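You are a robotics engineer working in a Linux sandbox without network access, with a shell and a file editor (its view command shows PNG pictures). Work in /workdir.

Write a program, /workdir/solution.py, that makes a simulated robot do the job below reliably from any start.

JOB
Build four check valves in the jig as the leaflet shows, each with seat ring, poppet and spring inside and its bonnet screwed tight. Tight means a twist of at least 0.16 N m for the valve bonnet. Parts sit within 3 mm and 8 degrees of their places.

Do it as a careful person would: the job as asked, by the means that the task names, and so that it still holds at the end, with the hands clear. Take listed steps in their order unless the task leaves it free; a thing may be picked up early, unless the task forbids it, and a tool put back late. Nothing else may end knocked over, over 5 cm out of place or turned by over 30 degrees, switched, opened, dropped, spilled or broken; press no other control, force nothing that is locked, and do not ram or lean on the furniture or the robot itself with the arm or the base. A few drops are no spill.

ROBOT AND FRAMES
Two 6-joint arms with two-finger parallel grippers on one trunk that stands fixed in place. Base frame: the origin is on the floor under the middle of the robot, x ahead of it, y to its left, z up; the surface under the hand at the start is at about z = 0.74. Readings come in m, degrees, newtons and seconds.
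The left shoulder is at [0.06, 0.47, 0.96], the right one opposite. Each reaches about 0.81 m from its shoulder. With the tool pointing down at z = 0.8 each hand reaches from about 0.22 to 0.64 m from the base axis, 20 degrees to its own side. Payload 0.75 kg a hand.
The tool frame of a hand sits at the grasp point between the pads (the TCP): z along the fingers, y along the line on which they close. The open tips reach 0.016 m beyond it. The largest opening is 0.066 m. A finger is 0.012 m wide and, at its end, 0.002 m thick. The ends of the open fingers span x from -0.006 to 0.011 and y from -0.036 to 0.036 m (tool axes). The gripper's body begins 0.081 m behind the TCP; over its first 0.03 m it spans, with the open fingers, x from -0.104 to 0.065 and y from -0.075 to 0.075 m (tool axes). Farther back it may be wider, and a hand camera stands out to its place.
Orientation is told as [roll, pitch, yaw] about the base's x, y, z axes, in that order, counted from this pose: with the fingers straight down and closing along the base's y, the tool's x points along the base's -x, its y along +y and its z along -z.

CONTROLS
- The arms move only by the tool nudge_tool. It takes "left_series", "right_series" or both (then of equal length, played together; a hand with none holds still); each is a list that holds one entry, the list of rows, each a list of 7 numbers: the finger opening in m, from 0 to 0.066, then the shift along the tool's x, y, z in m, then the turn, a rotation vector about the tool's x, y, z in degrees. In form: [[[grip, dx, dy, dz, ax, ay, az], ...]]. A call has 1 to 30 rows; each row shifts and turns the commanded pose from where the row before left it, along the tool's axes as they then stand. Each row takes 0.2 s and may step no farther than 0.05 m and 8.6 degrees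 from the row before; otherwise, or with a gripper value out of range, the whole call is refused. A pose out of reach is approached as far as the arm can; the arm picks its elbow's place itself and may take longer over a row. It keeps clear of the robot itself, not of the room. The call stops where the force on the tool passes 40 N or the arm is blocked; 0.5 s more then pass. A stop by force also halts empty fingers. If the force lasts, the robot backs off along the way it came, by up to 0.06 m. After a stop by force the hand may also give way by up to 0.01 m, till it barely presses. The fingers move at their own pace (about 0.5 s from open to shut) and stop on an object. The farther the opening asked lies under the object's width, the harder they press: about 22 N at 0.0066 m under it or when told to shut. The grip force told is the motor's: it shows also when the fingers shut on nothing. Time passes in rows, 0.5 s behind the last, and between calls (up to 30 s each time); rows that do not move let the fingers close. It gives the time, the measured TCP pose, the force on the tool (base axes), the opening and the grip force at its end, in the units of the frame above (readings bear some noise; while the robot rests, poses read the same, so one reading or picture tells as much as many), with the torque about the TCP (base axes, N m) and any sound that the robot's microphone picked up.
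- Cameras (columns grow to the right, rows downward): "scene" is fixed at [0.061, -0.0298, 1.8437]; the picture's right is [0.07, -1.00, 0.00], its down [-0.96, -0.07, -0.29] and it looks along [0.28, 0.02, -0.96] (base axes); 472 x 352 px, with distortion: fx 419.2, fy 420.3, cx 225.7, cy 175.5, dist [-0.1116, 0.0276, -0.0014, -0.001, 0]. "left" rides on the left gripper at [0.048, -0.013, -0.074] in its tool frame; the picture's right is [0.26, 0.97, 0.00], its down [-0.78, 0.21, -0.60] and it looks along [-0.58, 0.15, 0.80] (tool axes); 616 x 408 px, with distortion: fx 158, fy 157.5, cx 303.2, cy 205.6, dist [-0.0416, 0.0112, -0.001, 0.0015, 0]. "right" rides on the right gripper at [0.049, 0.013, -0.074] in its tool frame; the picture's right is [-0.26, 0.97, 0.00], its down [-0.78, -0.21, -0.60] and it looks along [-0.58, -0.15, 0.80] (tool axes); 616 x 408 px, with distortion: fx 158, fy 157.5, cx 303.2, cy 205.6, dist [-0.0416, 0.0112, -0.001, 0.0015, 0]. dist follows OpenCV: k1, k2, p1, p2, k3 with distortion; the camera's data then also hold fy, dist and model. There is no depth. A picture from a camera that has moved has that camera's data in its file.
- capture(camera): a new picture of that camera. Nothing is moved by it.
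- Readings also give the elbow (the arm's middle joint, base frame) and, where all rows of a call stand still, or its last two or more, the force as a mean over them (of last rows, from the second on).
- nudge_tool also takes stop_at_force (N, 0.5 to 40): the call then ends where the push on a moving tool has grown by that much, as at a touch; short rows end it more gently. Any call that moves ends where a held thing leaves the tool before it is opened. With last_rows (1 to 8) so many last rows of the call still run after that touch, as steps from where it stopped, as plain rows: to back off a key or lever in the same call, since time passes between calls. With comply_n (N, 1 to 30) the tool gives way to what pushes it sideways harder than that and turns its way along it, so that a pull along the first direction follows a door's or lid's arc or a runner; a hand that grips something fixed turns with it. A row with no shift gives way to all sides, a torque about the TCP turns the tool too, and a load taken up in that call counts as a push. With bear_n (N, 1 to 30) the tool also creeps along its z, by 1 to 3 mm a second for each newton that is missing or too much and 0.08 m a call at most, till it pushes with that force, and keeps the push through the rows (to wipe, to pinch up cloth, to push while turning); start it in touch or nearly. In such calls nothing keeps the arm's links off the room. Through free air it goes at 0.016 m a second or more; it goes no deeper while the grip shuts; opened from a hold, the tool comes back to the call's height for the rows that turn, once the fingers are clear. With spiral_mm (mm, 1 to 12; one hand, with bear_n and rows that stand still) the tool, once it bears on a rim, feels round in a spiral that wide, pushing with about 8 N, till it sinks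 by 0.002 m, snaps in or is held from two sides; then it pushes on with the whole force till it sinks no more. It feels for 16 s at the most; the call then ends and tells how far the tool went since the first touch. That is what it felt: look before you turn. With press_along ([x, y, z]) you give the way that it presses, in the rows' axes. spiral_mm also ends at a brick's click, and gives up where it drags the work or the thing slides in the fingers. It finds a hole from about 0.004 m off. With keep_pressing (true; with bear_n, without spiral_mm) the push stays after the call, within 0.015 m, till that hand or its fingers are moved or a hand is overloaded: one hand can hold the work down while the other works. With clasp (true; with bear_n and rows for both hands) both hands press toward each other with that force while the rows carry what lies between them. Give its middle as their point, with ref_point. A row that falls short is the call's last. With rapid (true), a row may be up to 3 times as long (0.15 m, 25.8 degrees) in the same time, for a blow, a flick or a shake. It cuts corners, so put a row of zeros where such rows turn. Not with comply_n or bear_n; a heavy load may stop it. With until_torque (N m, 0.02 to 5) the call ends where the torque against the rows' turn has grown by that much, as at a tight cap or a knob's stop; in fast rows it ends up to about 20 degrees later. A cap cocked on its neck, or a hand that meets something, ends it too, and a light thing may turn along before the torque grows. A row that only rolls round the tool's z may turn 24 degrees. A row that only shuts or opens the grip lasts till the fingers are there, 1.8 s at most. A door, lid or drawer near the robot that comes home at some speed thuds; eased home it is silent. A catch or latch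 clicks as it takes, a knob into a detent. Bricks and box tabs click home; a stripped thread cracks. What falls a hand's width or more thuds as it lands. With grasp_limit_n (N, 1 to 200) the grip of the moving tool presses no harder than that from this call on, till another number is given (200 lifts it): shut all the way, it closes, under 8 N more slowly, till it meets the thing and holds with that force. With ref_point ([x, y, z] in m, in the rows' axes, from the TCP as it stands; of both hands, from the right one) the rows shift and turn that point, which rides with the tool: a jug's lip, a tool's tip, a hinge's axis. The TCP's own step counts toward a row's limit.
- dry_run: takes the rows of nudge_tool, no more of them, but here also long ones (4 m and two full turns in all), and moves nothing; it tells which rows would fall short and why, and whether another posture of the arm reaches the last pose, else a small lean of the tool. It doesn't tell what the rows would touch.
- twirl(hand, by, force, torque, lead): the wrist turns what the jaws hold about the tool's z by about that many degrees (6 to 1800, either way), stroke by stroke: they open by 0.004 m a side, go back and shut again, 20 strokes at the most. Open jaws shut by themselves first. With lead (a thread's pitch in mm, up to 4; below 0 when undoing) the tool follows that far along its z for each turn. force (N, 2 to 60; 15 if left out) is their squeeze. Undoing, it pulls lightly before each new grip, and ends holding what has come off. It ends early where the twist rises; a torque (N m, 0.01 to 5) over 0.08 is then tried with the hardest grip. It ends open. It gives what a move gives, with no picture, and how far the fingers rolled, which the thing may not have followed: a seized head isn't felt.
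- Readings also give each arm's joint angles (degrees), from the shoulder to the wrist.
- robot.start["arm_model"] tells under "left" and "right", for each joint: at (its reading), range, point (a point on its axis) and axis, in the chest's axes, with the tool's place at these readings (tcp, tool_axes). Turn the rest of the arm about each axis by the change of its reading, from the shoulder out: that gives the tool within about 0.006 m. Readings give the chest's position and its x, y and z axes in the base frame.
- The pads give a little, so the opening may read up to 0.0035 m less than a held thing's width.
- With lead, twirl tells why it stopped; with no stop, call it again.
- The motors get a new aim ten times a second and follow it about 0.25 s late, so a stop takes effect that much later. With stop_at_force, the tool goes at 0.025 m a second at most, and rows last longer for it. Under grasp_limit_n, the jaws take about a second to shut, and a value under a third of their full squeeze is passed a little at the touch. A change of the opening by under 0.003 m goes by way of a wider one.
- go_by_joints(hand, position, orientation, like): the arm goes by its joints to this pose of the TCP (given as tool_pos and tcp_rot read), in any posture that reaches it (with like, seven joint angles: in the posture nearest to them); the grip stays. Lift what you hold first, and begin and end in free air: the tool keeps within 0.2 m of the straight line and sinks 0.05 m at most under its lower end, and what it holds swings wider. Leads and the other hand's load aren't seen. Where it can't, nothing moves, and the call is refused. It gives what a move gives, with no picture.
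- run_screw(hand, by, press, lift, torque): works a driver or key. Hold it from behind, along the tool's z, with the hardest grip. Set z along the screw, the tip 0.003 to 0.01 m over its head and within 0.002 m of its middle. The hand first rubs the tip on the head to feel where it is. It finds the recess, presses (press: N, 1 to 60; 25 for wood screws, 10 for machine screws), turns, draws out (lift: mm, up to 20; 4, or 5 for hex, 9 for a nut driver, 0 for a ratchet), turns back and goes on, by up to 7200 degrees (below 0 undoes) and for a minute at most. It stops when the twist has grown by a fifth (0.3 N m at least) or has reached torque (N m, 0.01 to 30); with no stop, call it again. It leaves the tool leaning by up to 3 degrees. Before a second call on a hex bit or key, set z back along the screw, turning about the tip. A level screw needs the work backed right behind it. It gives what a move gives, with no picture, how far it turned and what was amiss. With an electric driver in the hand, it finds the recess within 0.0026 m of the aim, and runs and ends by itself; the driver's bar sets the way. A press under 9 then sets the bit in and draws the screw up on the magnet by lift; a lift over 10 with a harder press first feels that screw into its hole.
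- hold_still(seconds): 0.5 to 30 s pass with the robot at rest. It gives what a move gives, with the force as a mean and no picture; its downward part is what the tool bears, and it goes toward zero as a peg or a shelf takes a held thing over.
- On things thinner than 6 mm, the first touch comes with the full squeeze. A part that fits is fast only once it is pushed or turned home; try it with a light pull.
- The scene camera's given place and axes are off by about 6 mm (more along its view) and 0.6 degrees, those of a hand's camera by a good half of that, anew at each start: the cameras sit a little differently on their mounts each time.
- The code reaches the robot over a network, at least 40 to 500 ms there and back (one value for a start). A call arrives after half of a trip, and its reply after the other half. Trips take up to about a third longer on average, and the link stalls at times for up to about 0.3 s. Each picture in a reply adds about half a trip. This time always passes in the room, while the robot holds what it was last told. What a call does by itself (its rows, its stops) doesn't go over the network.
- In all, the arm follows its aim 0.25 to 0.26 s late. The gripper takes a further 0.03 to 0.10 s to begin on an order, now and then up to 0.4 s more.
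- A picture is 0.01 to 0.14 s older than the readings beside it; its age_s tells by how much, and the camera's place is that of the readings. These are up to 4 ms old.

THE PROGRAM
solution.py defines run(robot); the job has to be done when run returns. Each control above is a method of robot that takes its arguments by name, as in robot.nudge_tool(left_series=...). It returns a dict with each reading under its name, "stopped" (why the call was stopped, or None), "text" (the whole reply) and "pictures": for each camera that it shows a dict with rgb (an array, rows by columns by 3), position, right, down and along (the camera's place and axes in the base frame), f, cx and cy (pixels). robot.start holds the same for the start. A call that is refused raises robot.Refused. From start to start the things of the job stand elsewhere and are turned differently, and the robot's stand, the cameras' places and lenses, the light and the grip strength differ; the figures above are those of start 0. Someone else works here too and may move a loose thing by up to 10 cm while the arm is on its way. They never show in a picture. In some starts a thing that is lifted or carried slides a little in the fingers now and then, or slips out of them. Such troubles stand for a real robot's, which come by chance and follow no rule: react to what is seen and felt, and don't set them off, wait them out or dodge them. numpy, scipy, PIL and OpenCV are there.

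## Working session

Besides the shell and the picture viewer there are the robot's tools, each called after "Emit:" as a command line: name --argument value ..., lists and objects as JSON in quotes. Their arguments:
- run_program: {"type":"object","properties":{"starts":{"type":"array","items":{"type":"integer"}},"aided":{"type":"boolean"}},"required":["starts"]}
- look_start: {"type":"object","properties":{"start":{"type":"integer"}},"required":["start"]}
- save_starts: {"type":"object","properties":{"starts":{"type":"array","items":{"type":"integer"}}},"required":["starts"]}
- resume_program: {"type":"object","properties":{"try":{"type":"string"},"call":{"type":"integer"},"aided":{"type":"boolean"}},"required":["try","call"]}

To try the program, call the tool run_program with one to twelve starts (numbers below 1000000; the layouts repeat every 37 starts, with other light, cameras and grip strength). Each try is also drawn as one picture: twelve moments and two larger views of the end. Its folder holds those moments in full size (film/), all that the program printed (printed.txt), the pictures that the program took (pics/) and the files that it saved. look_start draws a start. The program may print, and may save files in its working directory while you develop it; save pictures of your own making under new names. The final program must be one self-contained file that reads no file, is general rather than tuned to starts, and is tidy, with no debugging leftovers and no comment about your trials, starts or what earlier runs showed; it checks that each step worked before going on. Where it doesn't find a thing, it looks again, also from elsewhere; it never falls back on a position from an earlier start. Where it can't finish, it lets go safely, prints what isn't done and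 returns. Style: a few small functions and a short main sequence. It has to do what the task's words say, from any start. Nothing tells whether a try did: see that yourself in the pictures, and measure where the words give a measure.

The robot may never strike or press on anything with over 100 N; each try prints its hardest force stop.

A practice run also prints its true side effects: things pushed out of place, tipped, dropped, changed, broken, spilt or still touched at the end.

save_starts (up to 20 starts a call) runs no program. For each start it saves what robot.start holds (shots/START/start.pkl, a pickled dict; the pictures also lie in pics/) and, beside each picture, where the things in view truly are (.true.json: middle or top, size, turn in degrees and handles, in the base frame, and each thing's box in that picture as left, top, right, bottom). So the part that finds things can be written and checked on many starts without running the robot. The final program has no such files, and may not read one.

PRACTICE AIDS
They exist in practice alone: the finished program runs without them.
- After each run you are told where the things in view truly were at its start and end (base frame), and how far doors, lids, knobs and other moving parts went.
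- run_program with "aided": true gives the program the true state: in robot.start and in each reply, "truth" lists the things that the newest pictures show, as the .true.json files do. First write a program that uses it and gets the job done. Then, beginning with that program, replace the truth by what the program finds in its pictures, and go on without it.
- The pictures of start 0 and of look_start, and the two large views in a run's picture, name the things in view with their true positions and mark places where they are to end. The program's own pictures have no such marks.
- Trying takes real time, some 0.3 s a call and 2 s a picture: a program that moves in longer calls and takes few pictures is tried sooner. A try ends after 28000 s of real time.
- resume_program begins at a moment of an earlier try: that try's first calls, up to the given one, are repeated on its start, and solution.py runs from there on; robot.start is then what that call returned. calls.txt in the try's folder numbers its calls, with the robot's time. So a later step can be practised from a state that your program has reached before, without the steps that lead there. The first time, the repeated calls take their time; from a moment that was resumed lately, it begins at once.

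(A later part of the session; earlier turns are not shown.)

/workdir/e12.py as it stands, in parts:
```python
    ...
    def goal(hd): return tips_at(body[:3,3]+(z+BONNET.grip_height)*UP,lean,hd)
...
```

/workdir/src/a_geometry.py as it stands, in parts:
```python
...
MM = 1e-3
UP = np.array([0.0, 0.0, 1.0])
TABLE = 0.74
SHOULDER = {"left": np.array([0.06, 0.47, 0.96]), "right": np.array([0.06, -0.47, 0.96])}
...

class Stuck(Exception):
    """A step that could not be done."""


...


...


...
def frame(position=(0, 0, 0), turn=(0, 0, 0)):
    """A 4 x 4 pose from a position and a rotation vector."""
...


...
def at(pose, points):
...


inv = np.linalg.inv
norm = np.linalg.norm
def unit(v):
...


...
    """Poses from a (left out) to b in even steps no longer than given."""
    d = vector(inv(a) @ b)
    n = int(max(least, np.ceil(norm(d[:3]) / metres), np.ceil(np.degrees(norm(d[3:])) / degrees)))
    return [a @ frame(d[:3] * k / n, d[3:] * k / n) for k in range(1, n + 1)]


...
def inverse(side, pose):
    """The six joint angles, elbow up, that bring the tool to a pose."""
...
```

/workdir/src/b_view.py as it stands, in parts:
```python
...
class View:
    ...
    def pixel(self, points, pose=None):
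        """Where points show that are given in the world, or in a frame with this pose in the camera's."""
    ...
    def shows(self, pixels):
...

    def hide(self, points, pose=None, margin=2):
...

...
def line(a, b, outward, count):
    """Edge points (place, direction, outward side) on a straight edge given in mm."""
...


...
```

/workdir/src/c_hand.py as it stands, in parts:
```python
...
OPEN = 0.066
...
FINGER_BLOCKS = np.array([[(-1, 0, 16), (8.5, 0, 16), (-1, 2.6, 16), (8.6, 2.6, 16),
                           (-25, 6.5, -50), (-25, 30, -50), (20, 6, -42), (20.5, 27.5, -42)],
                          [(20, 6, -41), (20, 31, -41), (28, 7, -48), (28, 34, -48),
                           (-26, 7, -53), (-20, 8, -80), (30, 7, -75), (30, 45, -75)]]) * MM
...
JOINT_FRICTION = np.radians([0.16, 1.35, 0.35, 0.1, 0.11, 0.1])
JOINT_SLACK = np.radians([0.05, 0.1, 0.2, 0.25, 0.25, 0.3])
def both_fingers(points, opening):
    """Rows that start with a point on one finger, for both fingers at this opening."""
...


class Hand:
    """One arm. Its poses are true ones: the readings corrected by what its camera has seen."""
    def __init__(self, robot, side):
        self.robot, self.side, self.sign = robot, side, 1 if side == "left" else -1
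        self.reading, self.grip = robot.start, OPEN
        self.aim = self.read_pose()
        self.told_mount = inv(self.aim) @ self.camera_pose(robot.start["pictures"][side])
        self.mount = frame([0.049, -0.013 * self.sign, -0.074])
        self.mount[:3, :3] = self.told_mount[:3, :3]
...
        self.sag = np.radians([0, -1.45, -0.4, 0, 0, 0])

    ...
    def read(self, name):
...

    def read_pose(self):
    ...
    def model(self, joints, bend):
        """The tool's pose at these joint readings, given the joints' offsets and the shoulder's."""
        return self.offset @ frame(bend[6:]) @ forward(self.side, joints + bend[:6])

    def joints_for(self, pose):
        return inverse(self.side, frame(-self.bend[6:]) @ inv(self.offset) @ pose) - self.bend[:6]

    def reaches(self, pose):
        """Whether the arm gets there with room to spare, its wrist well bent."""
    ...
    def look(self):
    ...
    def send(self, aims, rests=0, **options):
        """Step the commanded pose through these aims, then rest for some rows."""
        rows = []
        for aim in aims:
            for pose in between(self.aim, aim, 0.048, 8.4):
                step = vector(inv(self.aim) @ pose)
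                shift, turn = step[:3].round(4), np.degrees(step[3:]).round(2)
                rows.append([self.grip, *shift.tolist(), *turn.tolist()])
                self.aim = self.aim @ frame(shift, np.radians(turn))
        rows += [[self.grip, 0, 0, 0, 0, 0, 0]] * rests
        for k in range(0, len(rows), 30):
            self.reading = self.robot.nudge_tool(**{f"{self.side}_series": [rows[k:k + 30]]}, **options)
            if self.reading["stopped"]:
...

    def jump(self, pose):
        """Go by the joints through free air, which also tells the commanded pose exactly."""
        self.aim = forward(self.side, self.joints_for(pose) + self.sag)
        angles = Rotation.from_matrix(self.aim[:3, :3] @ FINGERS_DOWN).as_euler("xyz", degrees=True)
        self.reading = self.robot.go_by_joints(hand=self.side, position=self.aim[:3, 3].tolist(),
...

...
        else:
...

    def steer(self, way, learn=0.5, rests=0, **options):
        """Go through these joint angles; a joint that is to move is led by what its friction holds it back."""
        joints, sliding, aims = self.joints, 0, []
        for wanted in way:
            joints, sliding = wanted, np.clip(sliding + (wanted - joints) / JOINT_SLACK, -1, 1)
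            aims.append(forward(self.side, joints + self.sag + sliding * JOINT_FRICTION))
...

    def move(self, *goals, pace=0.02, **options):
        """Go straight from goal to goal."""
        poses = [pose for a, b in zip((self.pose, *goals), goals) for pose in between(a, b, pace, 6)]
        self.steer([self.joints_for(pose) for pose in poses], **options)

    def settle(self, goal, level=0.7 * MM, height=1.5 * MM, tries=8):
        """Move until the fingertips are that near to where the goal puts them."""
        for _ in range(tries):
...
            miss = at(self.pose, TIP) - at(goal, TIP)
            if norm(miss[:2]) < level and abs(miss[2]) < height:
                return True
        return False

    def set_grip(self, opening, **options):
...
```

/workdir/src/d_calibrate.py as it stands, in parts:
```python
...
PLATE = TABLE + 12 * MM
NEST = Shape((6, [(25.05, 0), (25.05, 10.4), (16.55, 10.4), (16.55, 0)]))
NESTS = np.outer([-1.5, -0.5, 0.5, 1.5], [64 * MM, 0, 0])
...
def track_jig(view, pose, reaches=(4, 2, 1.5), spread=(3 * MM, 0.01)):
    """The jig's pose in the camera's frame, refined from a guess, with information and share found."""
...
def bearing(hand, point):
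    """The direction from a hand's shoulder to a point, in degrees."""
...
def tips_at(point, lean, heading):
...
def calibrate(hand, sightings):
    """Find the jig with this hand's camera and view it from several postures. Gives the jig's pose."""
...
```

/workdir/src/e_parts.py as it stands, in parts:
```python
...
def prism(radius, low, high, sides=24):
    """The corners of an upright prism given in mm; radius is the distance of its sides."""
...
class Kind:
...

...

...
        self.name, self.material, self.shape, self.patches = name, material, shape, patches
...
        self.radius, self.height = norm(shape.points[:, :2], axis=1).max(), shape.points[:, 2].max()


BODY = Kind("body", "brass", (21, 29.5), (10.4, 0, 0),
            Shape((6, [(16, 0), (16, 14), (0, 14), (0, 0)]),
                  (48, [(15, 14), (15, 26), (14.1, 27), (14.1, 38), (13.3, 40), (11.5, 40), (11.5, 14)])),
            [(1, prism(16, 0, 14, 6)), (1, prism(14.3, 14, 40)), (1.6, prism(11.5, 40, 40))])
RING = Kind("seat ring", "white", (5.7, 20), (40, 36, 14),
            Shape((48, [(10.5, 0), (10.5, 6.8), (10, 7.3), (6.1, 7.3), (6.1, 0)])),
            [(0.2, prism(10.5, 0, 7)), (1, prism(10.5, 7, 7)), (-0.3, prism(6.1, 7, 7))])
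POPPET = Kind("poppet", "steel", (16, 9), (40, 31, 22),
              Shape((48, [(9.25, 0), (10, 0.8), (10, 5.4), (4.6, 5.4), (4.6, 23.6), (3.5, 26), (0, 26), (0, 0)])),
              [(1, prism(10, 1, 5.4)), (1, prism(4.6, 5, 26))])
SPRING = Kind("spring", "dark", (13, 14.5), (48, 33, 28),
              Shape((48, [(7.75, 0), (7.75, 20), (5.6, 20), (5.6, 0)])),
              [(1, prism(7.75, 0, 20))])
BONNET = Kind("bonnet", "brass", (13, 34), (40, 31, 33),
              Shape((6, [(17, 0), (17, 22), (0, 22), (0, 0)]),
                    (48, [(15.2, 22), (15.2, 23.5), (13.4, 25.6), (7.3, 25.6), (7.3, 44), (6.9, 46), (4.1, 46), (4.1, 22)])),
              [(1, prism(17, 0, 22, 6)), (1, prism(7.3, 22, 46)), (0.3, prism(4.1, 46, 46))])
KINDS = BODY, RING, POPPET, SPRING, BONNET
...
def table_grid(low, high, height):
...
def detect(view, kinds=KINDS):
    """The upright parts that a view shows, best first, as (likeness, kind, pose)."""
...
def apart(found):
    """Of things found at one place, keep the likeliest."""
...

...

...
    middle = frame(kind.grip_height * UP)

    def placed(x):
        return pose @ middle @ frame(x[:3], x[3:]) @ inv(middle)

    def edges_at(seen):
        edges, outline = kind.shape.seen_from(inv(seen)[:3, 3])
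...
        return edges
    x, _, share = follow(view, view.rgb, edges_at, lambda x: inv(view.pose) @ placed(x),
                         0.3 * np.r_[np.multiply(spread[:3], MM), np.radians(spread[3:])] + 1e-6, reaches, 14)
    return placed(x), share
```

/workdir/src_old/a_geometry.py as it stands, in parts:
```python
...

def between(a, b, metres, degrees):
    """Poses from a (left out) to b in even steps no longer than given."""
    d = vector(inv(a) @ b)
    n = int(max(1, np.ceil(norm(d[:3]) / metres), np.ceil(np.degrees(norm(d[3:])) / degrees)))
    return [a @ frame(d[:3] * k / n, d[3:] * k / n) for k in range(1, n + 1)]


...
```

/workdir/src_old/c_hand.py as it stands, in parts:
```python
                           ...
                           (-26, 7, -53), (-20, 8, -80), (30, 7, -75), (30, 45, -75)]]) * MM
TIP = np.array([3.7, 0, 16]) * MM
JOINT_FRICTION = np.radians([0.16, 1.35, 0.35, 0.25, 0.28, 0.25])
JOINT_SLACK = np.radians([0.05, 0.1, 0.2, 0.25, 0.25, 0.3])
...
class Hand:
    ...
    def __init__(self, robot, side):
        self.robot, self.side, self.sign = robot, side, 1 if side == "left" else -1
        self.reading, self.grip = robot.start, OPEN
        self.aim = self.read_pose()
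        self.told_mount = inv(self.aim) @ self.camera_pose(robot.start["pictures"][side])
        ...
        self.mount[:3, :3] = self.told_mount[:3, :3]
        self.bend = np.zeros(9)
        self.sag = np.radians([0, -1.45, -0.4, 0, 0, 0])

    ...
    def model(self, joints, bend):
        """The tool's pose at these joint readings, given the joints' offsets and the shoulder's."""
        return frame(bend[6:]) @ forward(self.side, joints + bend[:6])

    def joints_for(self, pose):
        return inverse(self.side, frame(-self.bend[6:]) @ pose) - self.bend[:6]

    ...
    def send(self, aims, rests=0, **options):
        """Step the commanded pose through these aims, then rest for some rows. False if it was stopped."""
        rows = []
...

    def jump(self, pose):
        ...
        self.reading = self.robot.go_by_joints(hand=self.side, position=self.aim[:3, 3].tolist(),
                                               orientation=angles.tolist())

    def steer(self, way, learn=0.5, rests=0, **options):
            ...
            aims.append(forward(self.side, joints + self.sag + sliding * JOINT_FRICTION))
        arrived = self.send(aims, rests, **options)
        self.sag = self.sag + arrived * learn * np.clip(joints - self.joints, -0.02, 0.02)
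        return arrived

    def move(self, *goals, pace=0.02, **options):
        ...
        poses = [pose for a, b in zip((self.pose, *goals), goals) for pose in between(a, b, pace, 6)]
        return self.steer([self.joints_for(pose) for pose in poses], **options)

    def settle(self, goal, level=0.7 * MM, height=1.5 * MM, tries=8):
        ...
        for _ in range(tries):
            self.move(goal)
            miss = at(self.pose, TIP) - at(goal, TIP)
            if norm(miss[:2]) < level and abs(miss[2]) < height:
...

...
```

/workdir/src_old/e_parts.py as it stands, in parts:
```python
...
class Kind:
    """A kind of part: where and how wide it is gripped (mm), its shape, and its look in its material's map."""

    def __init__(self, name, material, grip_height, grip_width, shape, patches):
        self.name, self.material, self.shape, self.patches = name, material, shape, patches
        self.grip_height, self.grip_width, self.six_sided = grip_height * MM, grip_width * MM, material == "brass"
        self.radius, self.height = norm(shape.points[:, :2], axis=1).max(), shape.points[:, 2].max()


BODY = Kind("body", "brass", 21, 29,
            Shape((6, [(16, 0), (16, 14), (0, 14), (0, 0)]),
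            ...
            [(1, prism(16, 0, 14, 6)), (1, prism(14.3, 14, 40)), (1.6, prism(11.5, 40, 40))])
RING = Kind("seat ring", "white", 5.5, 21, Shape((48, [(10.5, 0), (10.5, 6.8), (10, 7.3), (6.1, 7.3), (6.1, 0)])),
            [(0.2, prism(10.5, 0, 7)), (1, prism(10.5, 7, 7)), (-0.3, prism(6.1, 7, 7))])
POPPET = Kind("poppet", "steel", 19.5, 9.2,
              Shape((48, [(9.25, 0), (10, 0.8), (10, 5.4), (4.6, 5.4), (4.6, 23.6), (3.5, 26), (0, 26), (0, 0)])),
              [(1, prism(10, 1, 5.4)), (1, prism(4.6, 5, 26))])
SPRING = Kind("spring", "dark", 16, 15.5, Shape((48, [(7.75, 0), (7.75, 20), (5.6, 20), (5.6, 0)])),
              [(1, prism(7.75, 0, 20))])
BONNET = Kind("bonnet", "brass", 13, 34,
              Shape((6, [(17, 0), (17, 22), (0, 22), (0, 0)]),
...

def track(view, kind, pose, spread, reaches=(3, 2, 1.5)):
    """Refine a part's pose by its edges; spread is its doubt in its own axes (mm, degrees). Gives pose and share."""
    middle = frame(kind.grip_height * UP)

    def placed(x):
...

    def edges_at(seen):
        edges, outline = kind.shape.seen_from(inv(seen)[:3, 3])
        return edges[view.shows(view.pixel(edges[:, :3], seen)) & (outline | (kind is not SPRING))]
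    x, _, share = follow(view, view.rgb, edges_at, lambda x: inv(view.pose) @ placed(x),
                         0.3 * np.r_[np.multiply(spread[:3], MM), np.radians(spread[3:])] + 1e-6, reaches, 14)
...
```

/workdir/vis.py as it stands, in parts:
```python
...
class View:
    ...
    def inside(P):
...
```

View /workdir/v/a.png

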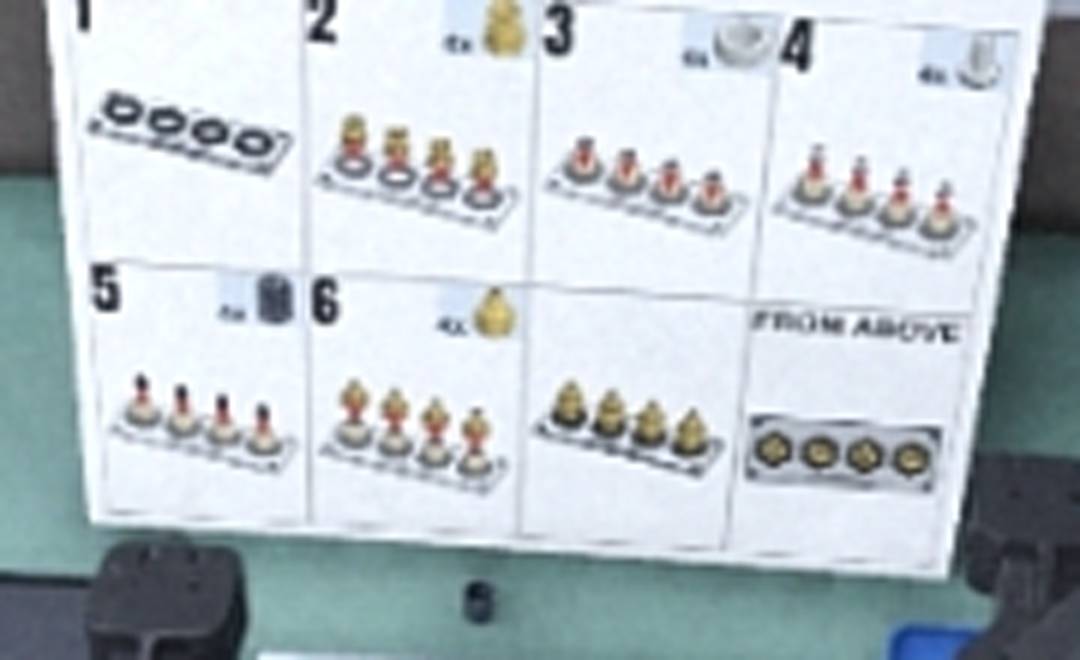

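```bash
cd /workdir; cp -r src src_old; python - <<'E'
import re
def sub(f,a,b,n=1):
    s=open(f).read(); assert a in s,(f,a); open(f,'w').write(s.replace(a,b,n))
f='src/a_geometry.py'
sub(f,'''class Stuck(Exception):
    """A step that could not be done."""
''','''class Stuck(Exception):
    """A step that could not be done."""


class Mishap(Exception):
    """Something went otherwise than planned, so the step is begun again."""


class Stopped(Mishap):
    """The robot ended a move early."""
''')
sub(f,'''def between(a, b, metres, degrees):''','''def between(a, b, metres, degrees, least=1):''')
sub(f,'''n = int(max(1, np.ceil''','''n = int(max(least, np.ceil''')
f='src/c_hand.py'
sub(f,'TIP = np.array([3.7, 0, 16]) * MM','TIP = np.array([5.5, 0, 16]) * MM')
sub(f,'[0.16, 1.35, 0.35, 0.25, 0.28, 0.25]','[0.16, 1.35, 0.35, 0.1, 0.11, 0.1]')
sub(f,'''        self.bend = np.zeros(9)
''','''        self.bend, self.offset = np.zeros(9), np.eye(4)
        self.load, self.adrift = None, False
''')
sub(f,'return frame(bend[6:]) @ forward','return self.offset @ frame(bend[6:]) @ forward')
sub(f,'inverse(self.side, frame(-self.bend[6:]) @ pose)','inverse(self.side, frame(-self.bend[6:]) @ inv(self.offset) @ pose)')
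sub(f,'''then rest for some rows. False if it was stopped."""''','''then rest for some rows."""''')
sub(f,'''                self.aim = self.read_pose()
                return False
        return True
''','''                self.aim, self.adrift = self.read_pose(), True
                raise Stopped(self.reading["stopped"])
''')
sub(f,'''                                               orientation=angles.tolist())
''','''                                               orientation=angles.tolist(), like=self.read("joint angles").tolist())
        self.adrift = False

    def rise(self, height):
        """Go straight up. After a stop only plain steps are safe, until a jump has told the commanded pose anew."""
        if self.adrift:
            self.send(between(self.aim, frame(max(height, 0.06) * UP) @ self.aim, 0.012, 6))
            self.jump(self.pose)
        else:
            self.move(frame(height * UP) @ self.pose, pace=0.008)
''')
sub(f,'''        arrived = self.send(aims, rests, **options)
        self.sag = self.sag + arrived * learn * np.clip(joints - self.joints, -0.02, 0.02)
        return arrived
''','''        self.send(between(self.aim, aims[0], 0.048, 8.4, 4) + aims[1:], rests, **options)
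        self.sag = self.sag + learn * np.clip(joints - self.joints, -0.02, 0.02)
''')
sub(f,'        return self.steer([self.joints_for','        self.steer([self.joints_for')
sub(f,'''            self.move(goal)
            miss''','''            self.move(goal, learn=0.3)
            miss''')
f='src/e_parts.py'
sub(f,'''    """A kind of part: where and how wide it is gripped (mm), its shape, and its look in its material's map."""

    def __init__(self, name, material, grip_height, grip_width, shape, patches):
        self.name, self.material, self.shape, self.patches = name, material, shape, patches
        self.grip_height, self.grip_width, self.six_sided = grip_height * MM, grip_width * MM, material == "brass"
''','''    """A kind of part, with its shape and its look in its material's map. The measures are in mm:

    grip is how high and how wide it is gripped; heights are those of its foot over the nest's floor
    where it begins to go in, where it is let go, and where it then rests."""

    def __init__(self, name, material, grip, heights, shape, patches):
        self.name, self.material, self.shape, self.patches = name, material, shape, patches
        self.grip_height, self.grip_width, self.entry, self.release, self.seat = np.r_[grip, heights] * MM
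        self.six_sided = material == "brass"
''')
sub(f,'"brass", 21, 29,','"brass", (21, 29.5), (10.4, 0, 0),')
sub(f,'"white", 5.5, 21, Shape','"white", (5.7, 20), (40, 36, 14),\n            Shape')
sub(f,'"steel", 19.5, 9.2,','"steel", (16, 9), (40, 31, 22),')
sub(f,'"dark", 16, 15.5, Shape','"dark", (13, 14.5), (48, 33, 28),\n              Shape')
sub(f,'"brass", 13, 34,','"brass", (13, 34), (40, 31, 33),')
sub(f,'''def track(view, kind, pose, spread, reaches=(3, 2, 1.5)):
    """Refine a part's pose by its edges; spread is its doubt in its own axes (mm, degrees). Gives pose and share."""
    middle = frame(kind.grip_height * UP)
''','''def track(view, kind, pose, spread, covers=(), reaches=(3, 2, 1.5)):
    """Refine a part's pose by those of its edges that the covers (shape, pose) leave in sight.

    spread is its doubt in its own axes (mm, degrees). Gives the pose and the share of edges found."""
    middle = frame(kind.grip_height * UP)
''')
sub(f,'''        return edges[view.shows(view.pixel(edges[:, :3], seen)) & (outline | (kind is not SPRING))]
''','''        edges = edges[view.shows(view.pixel(edges[:, :3], seen)) & (outline | (kind is not SPRING))]
        for shape, place in covers:
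            points = at(inv(place) @ view.pose @ seen, edges[:, :3])
            edges = edges[~shape.blocks(points, at(inv(place), view.pose[:3, 3]) - points)]
        return edges
''')
E
cat > src/f_bench.py <<'E'


# ---------------------------------------------------------------- the bench, and ways across it

def walls(x0, y0, x1, y1):
    return [(x0, y0, x1, y0, 12, 2), (x0, y1, x1, y1, 12, 2), (x0, y0, x0, y1, 12, 2), (x1, y0, x1, y1, 12, 2)]


def box_points(x, y, z, step=16):
    axes = [np.linspace(a, b, 2 + int(abs(b - a) / step)) for a, b in (x, y, z)]
    return np.stack(np.meshgrid(*axes), -1).reshape(-1, 3) * MM


# Keep-out blocks round the jig (ahead, left; mm): two corners, top, rounding.
FURNITURE = MM * np.array(
    [(-50, -134, 50, 134, 12, 0), (0, -96, 0, 96, 22.5, 29), (-130, -900, 70, -440, 70, 0), (-160, 610, 90, 900, 60, 0)]
    + walls(-188, 173, 79, 353) + walls(-188, -343, 79, -163)
    + [(115 + 0.577 * z, y0, 320, y1, z + 10, 0) for z in range(0, 270, 15) for y0, y1 in ((-212, 212), (-950, -528), (555, 980))])
FINGER_POINTS = np.vstack([np.linspace(FINGER_BLOCKS[0, :4], FINGER_BLOCKS[0, 4:], 8).reshape(-1, 3), FINGER_BLOCKS[1]])
GRIPPER_POINTS = np.vstack([box_points((-25, 25), (-75, 75), (-81, -115), 25), box_points((-108, -60), (-21, 21), (-90, -140), 30),
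                            box_points((45, 72), (-23, 23), (-70, -95), 12), box_points((-35, 35), (-35, 35), (-130, -200), 40)])
LEANS, HEADINGS = range(10, 41, 5), np.arange(-130, 131, 5)


def yaw_of(pose):
    return np.degrees(np.arctan2(pose[1, 0], pose[0, 0]))


def heading_of(tool):
    return np.degrees(np.arctan2(-tool[0, 1], tool[1, 1]))


def sixth(degrees):
    """The least turn that a six-sided thing cannot tell from this one."""
    return (degrees + 30) % 60 - 30


def rest_pose(hand):
    return tips_at([0.33, 0.36 * hand.sign, 0.97], 0, -20 * hand.sign)


class Part:
    """A part and its pose: in the world, or in the tool's frame while it is a hand's load."""

    def __init__(self, kind, pose):
        self.kind, self.pose = kind, pose

    @property
    def grip_point(self):
        return at(self.pose, self.kind.grip_height * UP)


class Bench:
    """What is known to stand where: the jig, the loose parts, and the parts in each nest."""

    def __init__(self, hands, jig):
        self.hands, self.jig, self.loose, self.valves = hands, jig, [], [[] for _ in NESTS]
        self.station = jig @ frame([0, 0, TABLE - PLATE], -np.pi / 2 * UP)
        self.nests = [jig @ frame(nest) for nest in NESTS]

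    @property
    def parts(self):
        return self.loose + sum(self.valves, [])

    def blocks(self, but=()):
        rows = []
        for part in self.parts:
            if part not in but:
                x, y, z = at(inv(self.station), part.pose[:3, 3])
                rows.append((x, y, x, y, z + part.kind.height, part.kind.radius))
        return np.vstack([FURNITURE, *rows])

    def gaps(self, points, blocks):
        """How far each point lies beside each block, and how far over it."""
        p = at(inv(self.station), points)[:, None]
        beside = norm(np.maximum(np.maximum(blocks[:, :2] - p[..., :2], p[..., :2] - blocks[:, 2:4]), 0), axis=2)
        return beside - blocks[:, 5], p[..., 2] - blocks[:, 4]

    def room(self, points, blocks):
        """The least distance between these points and the blocks."""
        return np.hypot(*np.maximum(self.gaps(points, blocks), 0)).min()

    def notice(self, found):
        """Take in detected parts: each is a known one seen anew, or one more."""
        for likeness, kind, pose in found:
            if likeness > (0.74 if kind is SPRING else 0.79) and self.room(pose[None, :3, 3], FURNITURE) > 4 * MM:
                near = [part for part in self.loose if norm(part.pose[:2, 3] - pose[:2, 3]) < 20 * MM]
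                if not near:
                    self.loose.append(Part(kind, pose))

    def costs(self, hand, point, lean, opening, but):
        """For each heading, how awkward it is to have the fingertips at a point (infinite if impossible)."""
        costs, blocks = np.full(len(HEADINGS), np.inf), self.blocks(but)
        blocks = blocks[self.gaps(point[None], blocks)[0][0] < 0.22]
        fingers, ahead = both_fingers(FINGER_POINTS, opening), bearing(hand, point)
        for k in np.flatnonzero(np.abs(HEADINGS - ahead) < 80):
            pose = tips_at(point, lean, HEADINGS[k])
            if hand.reaches(pose) and hand.reaches(frame(0.06 * UP) @ pose):
                room = min(1.5 * self.room(at(pose, fingers), blocks), self.room(at(pose, GRIPPER_POINTS), blocks))
                if room > 3 * MM:
                    costs[k] = (30 * MM / min(room, 30 * MM)) + ((HEADINGS[k] - ahead) / 50) ** 2
        return costs + max(0, 0.05 - hand.sign * point[1]) * 10

    def clear_way(self, hand, poses):
        """These poses at the heights where the hand and its load pass over everything, and what that way costs."""
        points, blocks = np.vstack([both_fingers(FINGER_POINTS[::3], max(hand.grip, 0.034)), GRIPPER_POINTS]), self.blocks()
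        clear, ground = (14 * MM, 0) if hand.load else (30 * MM, 50 * MM)
        if hand.load:
            points = np.vstack([points, at(hand.load.pose, prism(hand.load.kind.radius / MM, 0, 0, 6))])
        blocks, heights = np.vstack([blocks, (-2, -2, 2, 2, ground, 0)]), []
        for pose in poses:
            beside, over = self.gaps(at(pose, points), blocks)
            heights.append(pose[2, 3] + clear - over[beside < 10 * MM].min())
        heights[0], heights[-1] = max(heights[0], poses[0][2, 3]), max(heights[-1], poses[-1][2, 3])
        steps = np.arange(len(poses))
        heights = (heights - 20 * MM * np.maximum(np.abs(steps - steps[:, None]) - 1, 0)).max(1)
        way = [frame((height - pose[2, 3]) * UP) @ pose for height, pose in zip(heights, poses)]
        return np.sum(heights - TABLE) + sum(not hand.reaches(pose) for pose in way[::2]), way

    def travel(self, hand, goal):
        """Go to a pose over everything else; a load is kept low, so that it cannot fall far."""
        for other in self.hands:
            if other is not hand and norm(other.pose[:3, 3] - rest_pose(other)[:3, 3]) > 0.04:
                self.go(other, rest_pose(other))
        self.go(hand, goal)

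    def go(self, hand, goal):
        hand.offset = np.eye(4)
        start = hand.pose
        aside = unit(np.cross(goal[:3, 3] - start[:3, 3], UP))
        vias = [frame(aside * detour) @ pose for pose in between(start, goal, 1, 360, 4)[:3]
                for detour in ((0, -0.04, 0.04, -0.08, 0.08, -0.14, 0.14) if hand.load else (0, -0.12, 0.12))]
        _, way = min((self.clear_way(hand, [start] + between(start, via, 0.02, 6) + between(via, goal, 0.02, 6))
                      for via in vias if via[0, 3] > min(0.3, start[0, 3] - MM, goal[0, 3] - MM)), key=first)
        stretch = 7 if hand.load else 20
        for k in range(0, len(way), stretch):
            hand.move(*way[k:k + stretch], pace=0.015 if hand.load else 0.03)
        hand.move(goal, rests=1)
E
cat > src/g_steps.py <<'E'


# ---------------------------------------------------------------- looking round and planning

def set_up(hands):
    """Calibrate both arms at the jig."""
    sightings = []
    for hand in hands:
        hand.jump(rest_pose(hand))
    for hand in hands:
        jig = calibrate(hand, sightings)
        hand.move(rest_pose(hand), pace=0.04)
    return Bench(hands, jig)


def survey(bench, turn=0):
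    """Look over the whole bench with both hands, each turn from other places, and list the loose parts anew."""
    ahead, aside = ((0, 0), (-0.05, 0.09), (0.02, -0.07))[turn % 3]
    found = []
    for hand in bench.hands:
        bench.travel(hand, rest_pose(hand))
        hand.grip = 0
        for x, y, lean, heading in ((0.33, 0.36, 8, 0), (0.33, 0.1, 8, -10), (0.48, 0.1, 22, -15), (0.47, 0.36, 15, 0), (0.6, 0.36, 24, 0)):
            hand.move(tips_at([x + ahead, (y + aside) * hand.sign, 0.94], lean, heading * hand.sign), rests=1, pace=0.03)
            found += detect(hand.look())
    bench.loose = []
    bench.notice(apart(found))


def plan(bench, kind, place, valve=None):
    """The least awkward way to bring a loose part to a place: hand, part, lean and the two headings; or None."""
    options = []
    for hand in bench.hands:
        for lean in LEANS:
            put = bench.costs(hand, at(place, kind.grip_height * UP), lean, kind.grip_width + 10 * MM, valve or ())
            for part in bench.loose:
                if part.kind is kind and np.isfinite(put).any():
                    take = bench.costs(hand, part.grip_point, lean, kind.grip_width + 16 * MM, [part])
                    cost = take[:, None] + put + lean / (7 if kind is RING else 15) + np.abs(HEADINGS[:, None] - HEADINGS) / 200
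                    if kind is BODY and valve is not None:
                        cost[np.abs(sixth(HEADINGS[:, None] - yaw_of(part.pose) - HEADINGS + yaw_of(place))) > 2.5] = np.inf
                    if kind is BONNET:
                        cost[np.abs(sixth(HEADINGS - yaw_of(part.pose) + 30)) > 2.5] = np.inf
                    i, j = np.unravel_index(cost.argmin(), cost.shape)
                    options.append((cost[i, j], hand, part, lean, HEADINGS[i], HEADINGS[j]))
    cost, *best = min(options, key=first, default=[np.inf])
    return best if np.isfinite(cost) else None


def free_spot(bench, near):
    """The pose of a roomy place on the table that both hands reach, not far from a point."""
    spots = table_grid((0.31, -0.08), (0.45, 0.08), TABLE)[::5, ::5].reshape(-1, 3)
    room = bench.gaps(spots, bench.blocks())[0].min(1)
    return frame(spots[np.argmax(np.minimum(room, 0.06) - 0.05 * norm(spots - near, axis=1))])


# ---------------------------------------------------------------- taking a part and setting it down

def sight_loose(view, part, doubt):
    """Refine a standing part's pose, given its doubt in mm."""
    pose, share = track(view, part.kind, part.pose, [doubt, doubt, min(doubt, 3), 0, 0, 2 * doubt * part.kind.six_sided])
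    if share < (0.3 if part.kind is SPRING else 0.45):
        raise Mishap(f"the {part.kind.name} is no longer where it was")
    part.pose = pose


def pick(bench, hand, part, lean, heading):
    """Close in on a part by sight and grip it."""
    kind = part.kind
    hand.grip = kind.grip_width + 16 * MM
    bench.travel(hand, tips_at(part.pose[:3, 3] + (kind.height + 0.04) * UP, lean, heading))
    view = hand.look()
    found = detect(view)
    bench.notice(found)
    bench.loose.remove(part)
    seen = [pose for _, its_kind, pose in found if its_kind is kind and norm(pose[:2, 3] - part.pose[:2, 3]) < 20 * MM]
    if not seen:
        bench.notice(found)
        raise Mishap(f"the {kind.name} is no longer where it was")
    part.pose = seen[0]
    sight_loose(view, part, 4)
    heading += sixth(yaw_of(part.pose) + 30 - heading) * (kind is BONNET)
    if np.isinf(bench.costs(hand, part.grip_point, lean, hand.grip, ())[np.abs(HEADINGS - heading) < 7]).all():
        bench.loose.append(part)
        raise Mishap(f"there is no longer room to grip the {kind.name} from this side")
    hand.move(tips_at(part.pose[:3, 3] + (kind.height + 0.012) * UP, lean, heading), rests=1)
    sight_loose(hand.look(), part, 2)
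    for _ in range(3):
        hand.settle(tips_at(part.grip_point, lean, heading), 1.3 * MM, (0.6 if kind is RING else 1.2) * MM, 12)
        sight_loose(hand.look(), part, 1)
        if (np.abs(at(hand.pose, TIP) - part.grip_point) < np.array([1.6, 1.6, 1 if kind is RING else 2]) * MM).all():
            break
    hand.set_grip(0)
    if abs(hand.read("gripper_width") - kind.grip_width) > 2.5 * MM:
        hand.set_grip(kind.grip_width + 16 * MM)
        raise Mishap(f"the {kind.name} was not gripped")
    part.pose = inv(hand.pose) @ part.pose
    part.pose[1, 3] -= part.grip_point[1]
    hand.load = part


def sight_load(hand, view, covers=(), slid=False):
    """Refine the load's pose in the fingers, searching more widely if it may have slid; then hide it in the view."""
    kind, tool = hand.load.kind, view.pose @ inv(hand.mount)
    if hand.read("gripper_width") < 4 * MM:
        raise Mishap(f"the {kind.name} has slipped out")
    guesses = [(0, 0)] + [(down, tilt) for down in (0, 3, 6, 9) for tilt in (-12, 0, 12) if slid and (down or tilt)]
    results = []
    for down, tilt in guesses:
        guess = frame(-down * MM * UP) @ tool @ frame(TIP, [0, np.radians(tilt), 0]) @ frame(-TIP) @ hand.load.pose
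        pose, share = track(view, kind, guess, [1, 1, 1, 3, 3, 3 * kind.six_sided], covers)
        results.append((share + 0.06 * (not results), pose))
        if results[0][0] > 0.7:
            break
    share, pose = max(results, key=first)
    hand.load.pose = inv(tool) @ pose
    view.hide(at(pose, kind.shape.points))
    return share


def holding_over(hand, place, height, heading, keyed=False):
    """The tool's pose with the load upright at this height over a place; a keyed load keeps its flats in line."""
    turn = heading - heading_of(place @ inv(hand.load.pose))
    return place @ frame(height * UP, np.radians(turn - keyed * sixth(turn)) * UP) @ inv(hand.load.pose)


def load_over(hand, place):
    return at(inv(place) @ hand.pose, hand.load.pose[:3, 3])


def lower(hand, place, height, heading, keyed=False):
    """Lower the load by small steps until its foot is at this height over a place, or rests on something."""
    stalls = 0
    for _ in range(20):
        before = load_over(hand, place)[2]
        if before < height + 0.7 * MM or stalls == 3:
            break
        hand.move(holding_over(hand, place, max(before - (3 + stalls) * MM, height - MM), heading, keyed), learn=0)
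        stalls = stalls + 1 if before - load_over(hand, place)[2] < 0.6 * MM else 0


def let_go(hand):
    kind, hand.load = hand.load.kind, None
    hand.set_grip(kind.grip_width + 11 * MM)
    hand.rise(kind.height - kind.grip_height + 0.03)


def set_down(bench, hand, place, heading):
    """Stand the load on the table."""
    bench.travel(hand, holding_over(hand, place, 14 * MM, heading))
    sight_load(hand, hand.look(), slid=True)
    lower(hand, place, -MM, heading)
    bench.loose.append(Part(hand.load.kind, frame(place[:3, 3], np.radians(yaw_of(hand.pose @ hand.load.pose)) * UP)))
    let_go(hand)


# ---------------------------------------------------------------- putting a part in its valve

def covers_of(bench, n, count=None):
    return [(NEST, bench.nests[n])] + [(part.kind.shape, part.pose) for part in bench.valves[n][:count]]


def look_at_jig(bench, hand):
    """Take a picture, and correct the arm's readings by where it shows the jig."""
    view = hand.look()
    plain = view.hidden.copy()
    for part in bench.parts:
        view.hide(at(part.pose, part.kind.shape.points))
    if hand.load:
        view.hide(at(hand.load.pose, hand.load.kind.shape.points), inv(hand.mount))
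    seen, _, share = track_jig(view, inv(view.pose) @ bench.jig, (5, 3, 2, 1.5))
    if share < 0.45:
        raise Mishap("the jig is not where it was")
    hand.offset = bench.jig @ inv(view.pose @ seen) @ hand.offset
    view.pose, view.hidden = bench.jig @ inv(seen), plain
    return view


def sight_target(bench, hand, n, slid=False):
    """Look at the load and at what it is to go in or on. Gives the pose, on the nest's floor, to centre it on."""
    view, place = look_at_jig(bench, hand), bench.nests[n].copy()
    if sight_load(hand, view, covers_of(bench, n), slid) < 0.3 and slid:
        raise Mishap(f"the {hand.load.kind.name} is not seen in the fingers")
    if bench.valves[n]:
        index = 2 if hand.load.kind is SPRING else 0
        guide = bench.valves[n][index]
        pose, share = track(view, guide.kind, guide.pose, [1, 1, 0.5, 0, 0, 2 * guide.kind.six_sided], covers_of(bench, n, index))
        place[:2, 3] = (pose if share > 0.35 else guide.pose)[:2, 3]
    return place


def insert(bench, hand, n, heading):
    """Carry the load to a nest, feel it in, and let go once it is seen to be inside."""
    kind, keyed = hand.load.kind, hand.load.kind is BODY
    bench.travel(hand, holding_over(hand, bench.nests[n], kind.entry + 14 * MM, heading, keyed))
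    place = sight_target(bench, hand, n, slid=True)
    for _ in range(6):
        hand.move(holding_over(hand, place, kind.entry + 5 * MM, heading, keyed), rests=1)
        place = sight_target(bench, hand, n)
        hand.settle(holding_over(hand, place, kind.entry + 2.5 * MM, heading, keyed), 0.6 * MM, 1.5 * MM, 10)
        lower(hand, place, kind.release, heading, keyed)
        miss = load_over(hand, sight_target(bench, hand, n))
        if miss[2] < (kind.entry + kind.release) / 2 + MM and norm(miss[:2]) < 2.2 * MM:
            return let_go(hand)
    raise Mishap(f"the {kind.name} does not go in")


def confirm(bench, hand, kind, n):
    """See that a part rests in its place."""
    view, place = look_at_jig(bench, hand), bench.nests[n] @ frame(kind.seat * UP)
    pose, share = max((track(view, kind, place @ frame(turn=yaw * UP), [1, 1, 2, 0, 0, 6 * kind.six_sided], covers_of(bench, n))[::-1]
                       for yaw in np.radians(range(0, 60 if kind is BONNET else 1, 15))), key=first)[::-1]
    bench.valves[n].append(Part(kind, pose))


def recover(bench):
    """Get both hands into free air, and empty."""
    for hand in bench.hands:
        if hand.load and hand.read("gripper_width") < 4 * MM:
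            hand.load = None
        if not hand.load and hand.grip == 0 and hand.read("gripper_width") > 4 * MM:
            hand.set_grip(min(OPEN, hand.read("gripper_width") + 14 * MM))
        if hand.adrift or hand.pose[2, 3] < TABLE + 0.1:
            hand.rise(0.03)
        if hand.load:
            spot = free_spot(bench, hand.pose[:3, 3])
            set_down(bench, hand, spot, bearing(hand, spot[:3, 3]))


def persist(bench, step, *details):
    """Do a step, and after a mishap clear up and begin it again."""
    for attempt in range(12):
        try:
            if attempt:
                recover(bench)
            return step(bench, *details)
        except Mishap as mishap:
            trouble = mishap
            print("trying again:", mishap)
    raise Stuck(str(trouble))


def fit(bench, kind, n):
    """Bring a part of this kind into valve n, by way of a place on the table if need be."""
    for turn in range(1, 7):
        direct = plan(bench, kind, bench.nests[n] @ frame(kind.release * UP), bench.valves[n])
        if direct:
            hand, part, lean, take, put = direct
            pick(bench, hand, part, lean, take)
            insert(bench, hand, n, put)
            return confirm(bench, hand, kind, n)
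        spot = free_spot(bench, bench.nests[n][:3, 3])
        relay = plan(bench, kind, spot)
        if relay and turn % 3:
            hand, part, lean, take, put = relay
            pick(bench, hand, part, lean, take)
            set_down(bench, hand, spot, put)
        else:
            survey(bench, turn)
    raise Stuck(f"no {kind.name} is to be found within reach")


# ---------------------------------------------------------------- screwing a bonnet tight

WIDE, TIGHT_HEIGHT, TIGHT_TWIST = 0.05, 28 * MM, 0.35


def plan_strokes(bench, n):
    """The hand, lean and middle heading with most room for strokes of a sixth of a turn."""
    options = []
    for hand in bench.hands:
        for lean in LEANS:
            costs = bench.costs(hand, at(bench.nests[n], 44 * MM * UP), lean, WIDE, bench.valves[n])
            worst = np.max([np.roll(costs, k) for k in range(-6, 7)], 0) + lean / 15
            options.append((worst.min(), hand, lean, HEADINGS[worst.argmin()]))
    cost, *best = min(options, key=first)
    if np.isinf(cost):
        raise Stuck("there is no room to turn the bonnet")
    return best


def twist(hand):
    return hand.read("moment") @ hand.pose[:3, 2]


def screw(bench, n):
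    """Turn a bonnet clockwise stroke by stroke until it is felt to be tight and seen to be down."""
    hand, lean, middle = plan_strokes(bench, n)
    bonnet = bench.valves[n][-1]

    def arc(start, end, height=44 * MM):
        return [tips_at(np.r_[bonnet.pose[:2, 3], PLATE + height], lean, heading)
                for heading in np.linspace(start, end, 2 + int(abs(end - start) / 5))]

    def sight():
        bench.valves[n].pop()
        confirm(bench, hand, BONNET, n)
        bonnet.pose = bench.valves[n][-1].pose

    hand.grip = WIDE
    bench.travel(hand, arc(middle, middle, 0.095)[0])
    sight()
    start = middle + sixth(yaw_of(bonnet.pose) + 30 - middle)
    hand.move(*arc(middle, start, 0.085))
    for stroke in range(30):
        hand.settle(arc(start, start)[0], MM, MM, 4)
        if stroke % 6 == 0:
            look_at_jig(bench, hand)
            hand.settle(arc(start, start)[0], MM, MM, 4)
        hand.set_grip(0)
        try:
            hand.move(*arc(start, middle - 30)[1:], learn=0.3, rests=2, until_torque=0.25)
        except Stopped:
            pivot = frame(bonnet.pose[:3, 3] + hand.aim[:3, 3] - hand.pose[:3, 3])
            for _ in range(3):
                if twist(hand) > -TIGHT_TWIST:
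                    hand.send([pivot @ frame(turn=np.radians(-3) * UP) @ inv(pivot) @ hand.aim], rests=3)
        felt = -twist(hand)
        hand.set_grip(WIDE)
        if felt > TIGHT_TWIST or hand.adrift:
            break
        start = middle + 30
        hand.move(*arc(middle - 30, start)[1:])
    hand.rise(0.05)
    sight()
    if felt < TIGHT_TWIST or bonnet.pose[2, 3] > PLATE + TIGHT_HEIGHT + 1.5 * MM:
        raise Mishap("the bonnet is not yet tight")


def run(robot):
    bench = set_up([Hand(robot, side) for side in SHOULDER])
    survey(bench)
    order = np.argsort([abs(nest[1, 3]) for nest in bench.nests])
    try:
        for kind in KINDS:
            for n in order:
                persist(bench, fit, kind, n)
                if kind is BONNET:
                    persist(bench, screw, n)
    except Stuck as reason:
        print("not done:", reason)
    persist(bench, recover)
    for hand in bench.hands:
        bench.travel(hand, rest_pose(hand))
E
python - <<'E'
import json,glob
t=json.load(open('/workdir/shots/0/pics/000_scene.true.json'))
print(type(t)); print(json.dumps(t)[:1500])
E
```

```text
<class 'dict'>
{"time_s": 0.0, "things": [{"name": "valve body", "centre": [0.386, 0.234, 0.764], "size": [0.032, 0.037, 0.04], "yaw": -102.0, "tilt": 0, "foot_top_z": [0.744, 0.784], "box": [131, 167, 144, 175]}, {"name": "valve body", "centre": [0.511, 0.287, 0.764], "size": [0.032, 0.037, 0.04], "yaw": 156.0, "tilt": 0, "foot_top_z": [0.744, 0.784], "box": [117, 116, 128, 126]}, {"name": "valve body", "centre": [0.421, 0.019, 0.76], "size": [0.032, 0.037, 0.04], "yaw": 100.0, "tilt": 0, "foot_top_z": [0.74, 0.78], "box": [211, 153, 222, 168]}, {"name": "valve body", "centre": [0.524, 0.226, 0.764], "size": [0.032, 0.037, 0.04], "yaw": 111.0, "tilt":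 0, "foot_top_z": [0.744, 0.784]}, {"name": "seat ring", "centre": [0.562, -0.267, 0.748], "size": [0.021, 0.021, 0.008], "yaw": 81.0, "tilt": 0, "foot_top_z": [0.744, 0.752]}, {"name": "seat ring", "centre": [0.688, -0.278, 0.744], "size": [0.021, 0.021, 0.008], "yaw": 95.0, "tilt": 0, "foot_top_z": [0.74, 0.748]}, {"name": "seat ring", "centre": [0.403, 0.076, 0.744], "size": [0.021, 0.021, 0.008], "yaw": 74.0, "tilt": 0, "foot_top_z": [0.74, 0.748]}, {"name": "seat ring", "centre": [0.68, -0.393, 0.744], "size": [0.021, 0.021, 0.008], "yaw": -109.0, "tilt": 0, "foot_top_z": [0.74, 0.748], "box": [357, 84, 364, 92]}, {"name": "poppet", "centre": [0.381, -0.145, 0.753], "size": [0.02, 0.02, 0.026], "yaw": -110.0, "tilt": 0, "foot_top_z": [0.74, 0.766], "box": [271, 175, 278, 184]}, {"name": "poppet", "centre": [0.396, -0.092, 0.753], "size": 
```

```bash
cd /workdir; df -h . | tail -1; du -sh runs; for r in 019_start7 019_start9 018_start9; do ls runs/$r/pics/*.png | wc -l; grep -c capture runs/$r/calls.txt; du -sh runs/$r/pics runs/$r/log.pkl; done; ls runs/019_start7/pics | tail -4; grep capture runs/019_start7/calls.txt | tail -2; cat runs/019_start7/pics/005_left.json
```

```text
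/dev/vda        252G  2.9G   79G   4% /
1.3G	runs
59
56
20M	runs/019_start7/pics
45M	runs/019_start7/log.pkl
59
56
23M	runs/019_start9/pics
45M	runs/019_start9/log.pkl
7
71
2.7M	runs/018_start9/pics
5.6M	runs/018_start9/log.pkl
609_right.json
609_right.png
612_right.json
612_right.png
561 574.8 s capture
564 577.9 s capture
{"position": [0.332, 0.0937, 0.9772], "right": [0.2153, 0.966, -0.1432], "down": [0.3578, 0.0584, 0.932], "along": [0.9087, -0.2518, -0.3331], "f": 158.0, "cx": 303.2, "cy": 205.6, "fy": 157.5, "dist": [-0.0416, 0.0112, -0.001, 0.0015, 0], "model": "radial", "age_s": 0.029}
```

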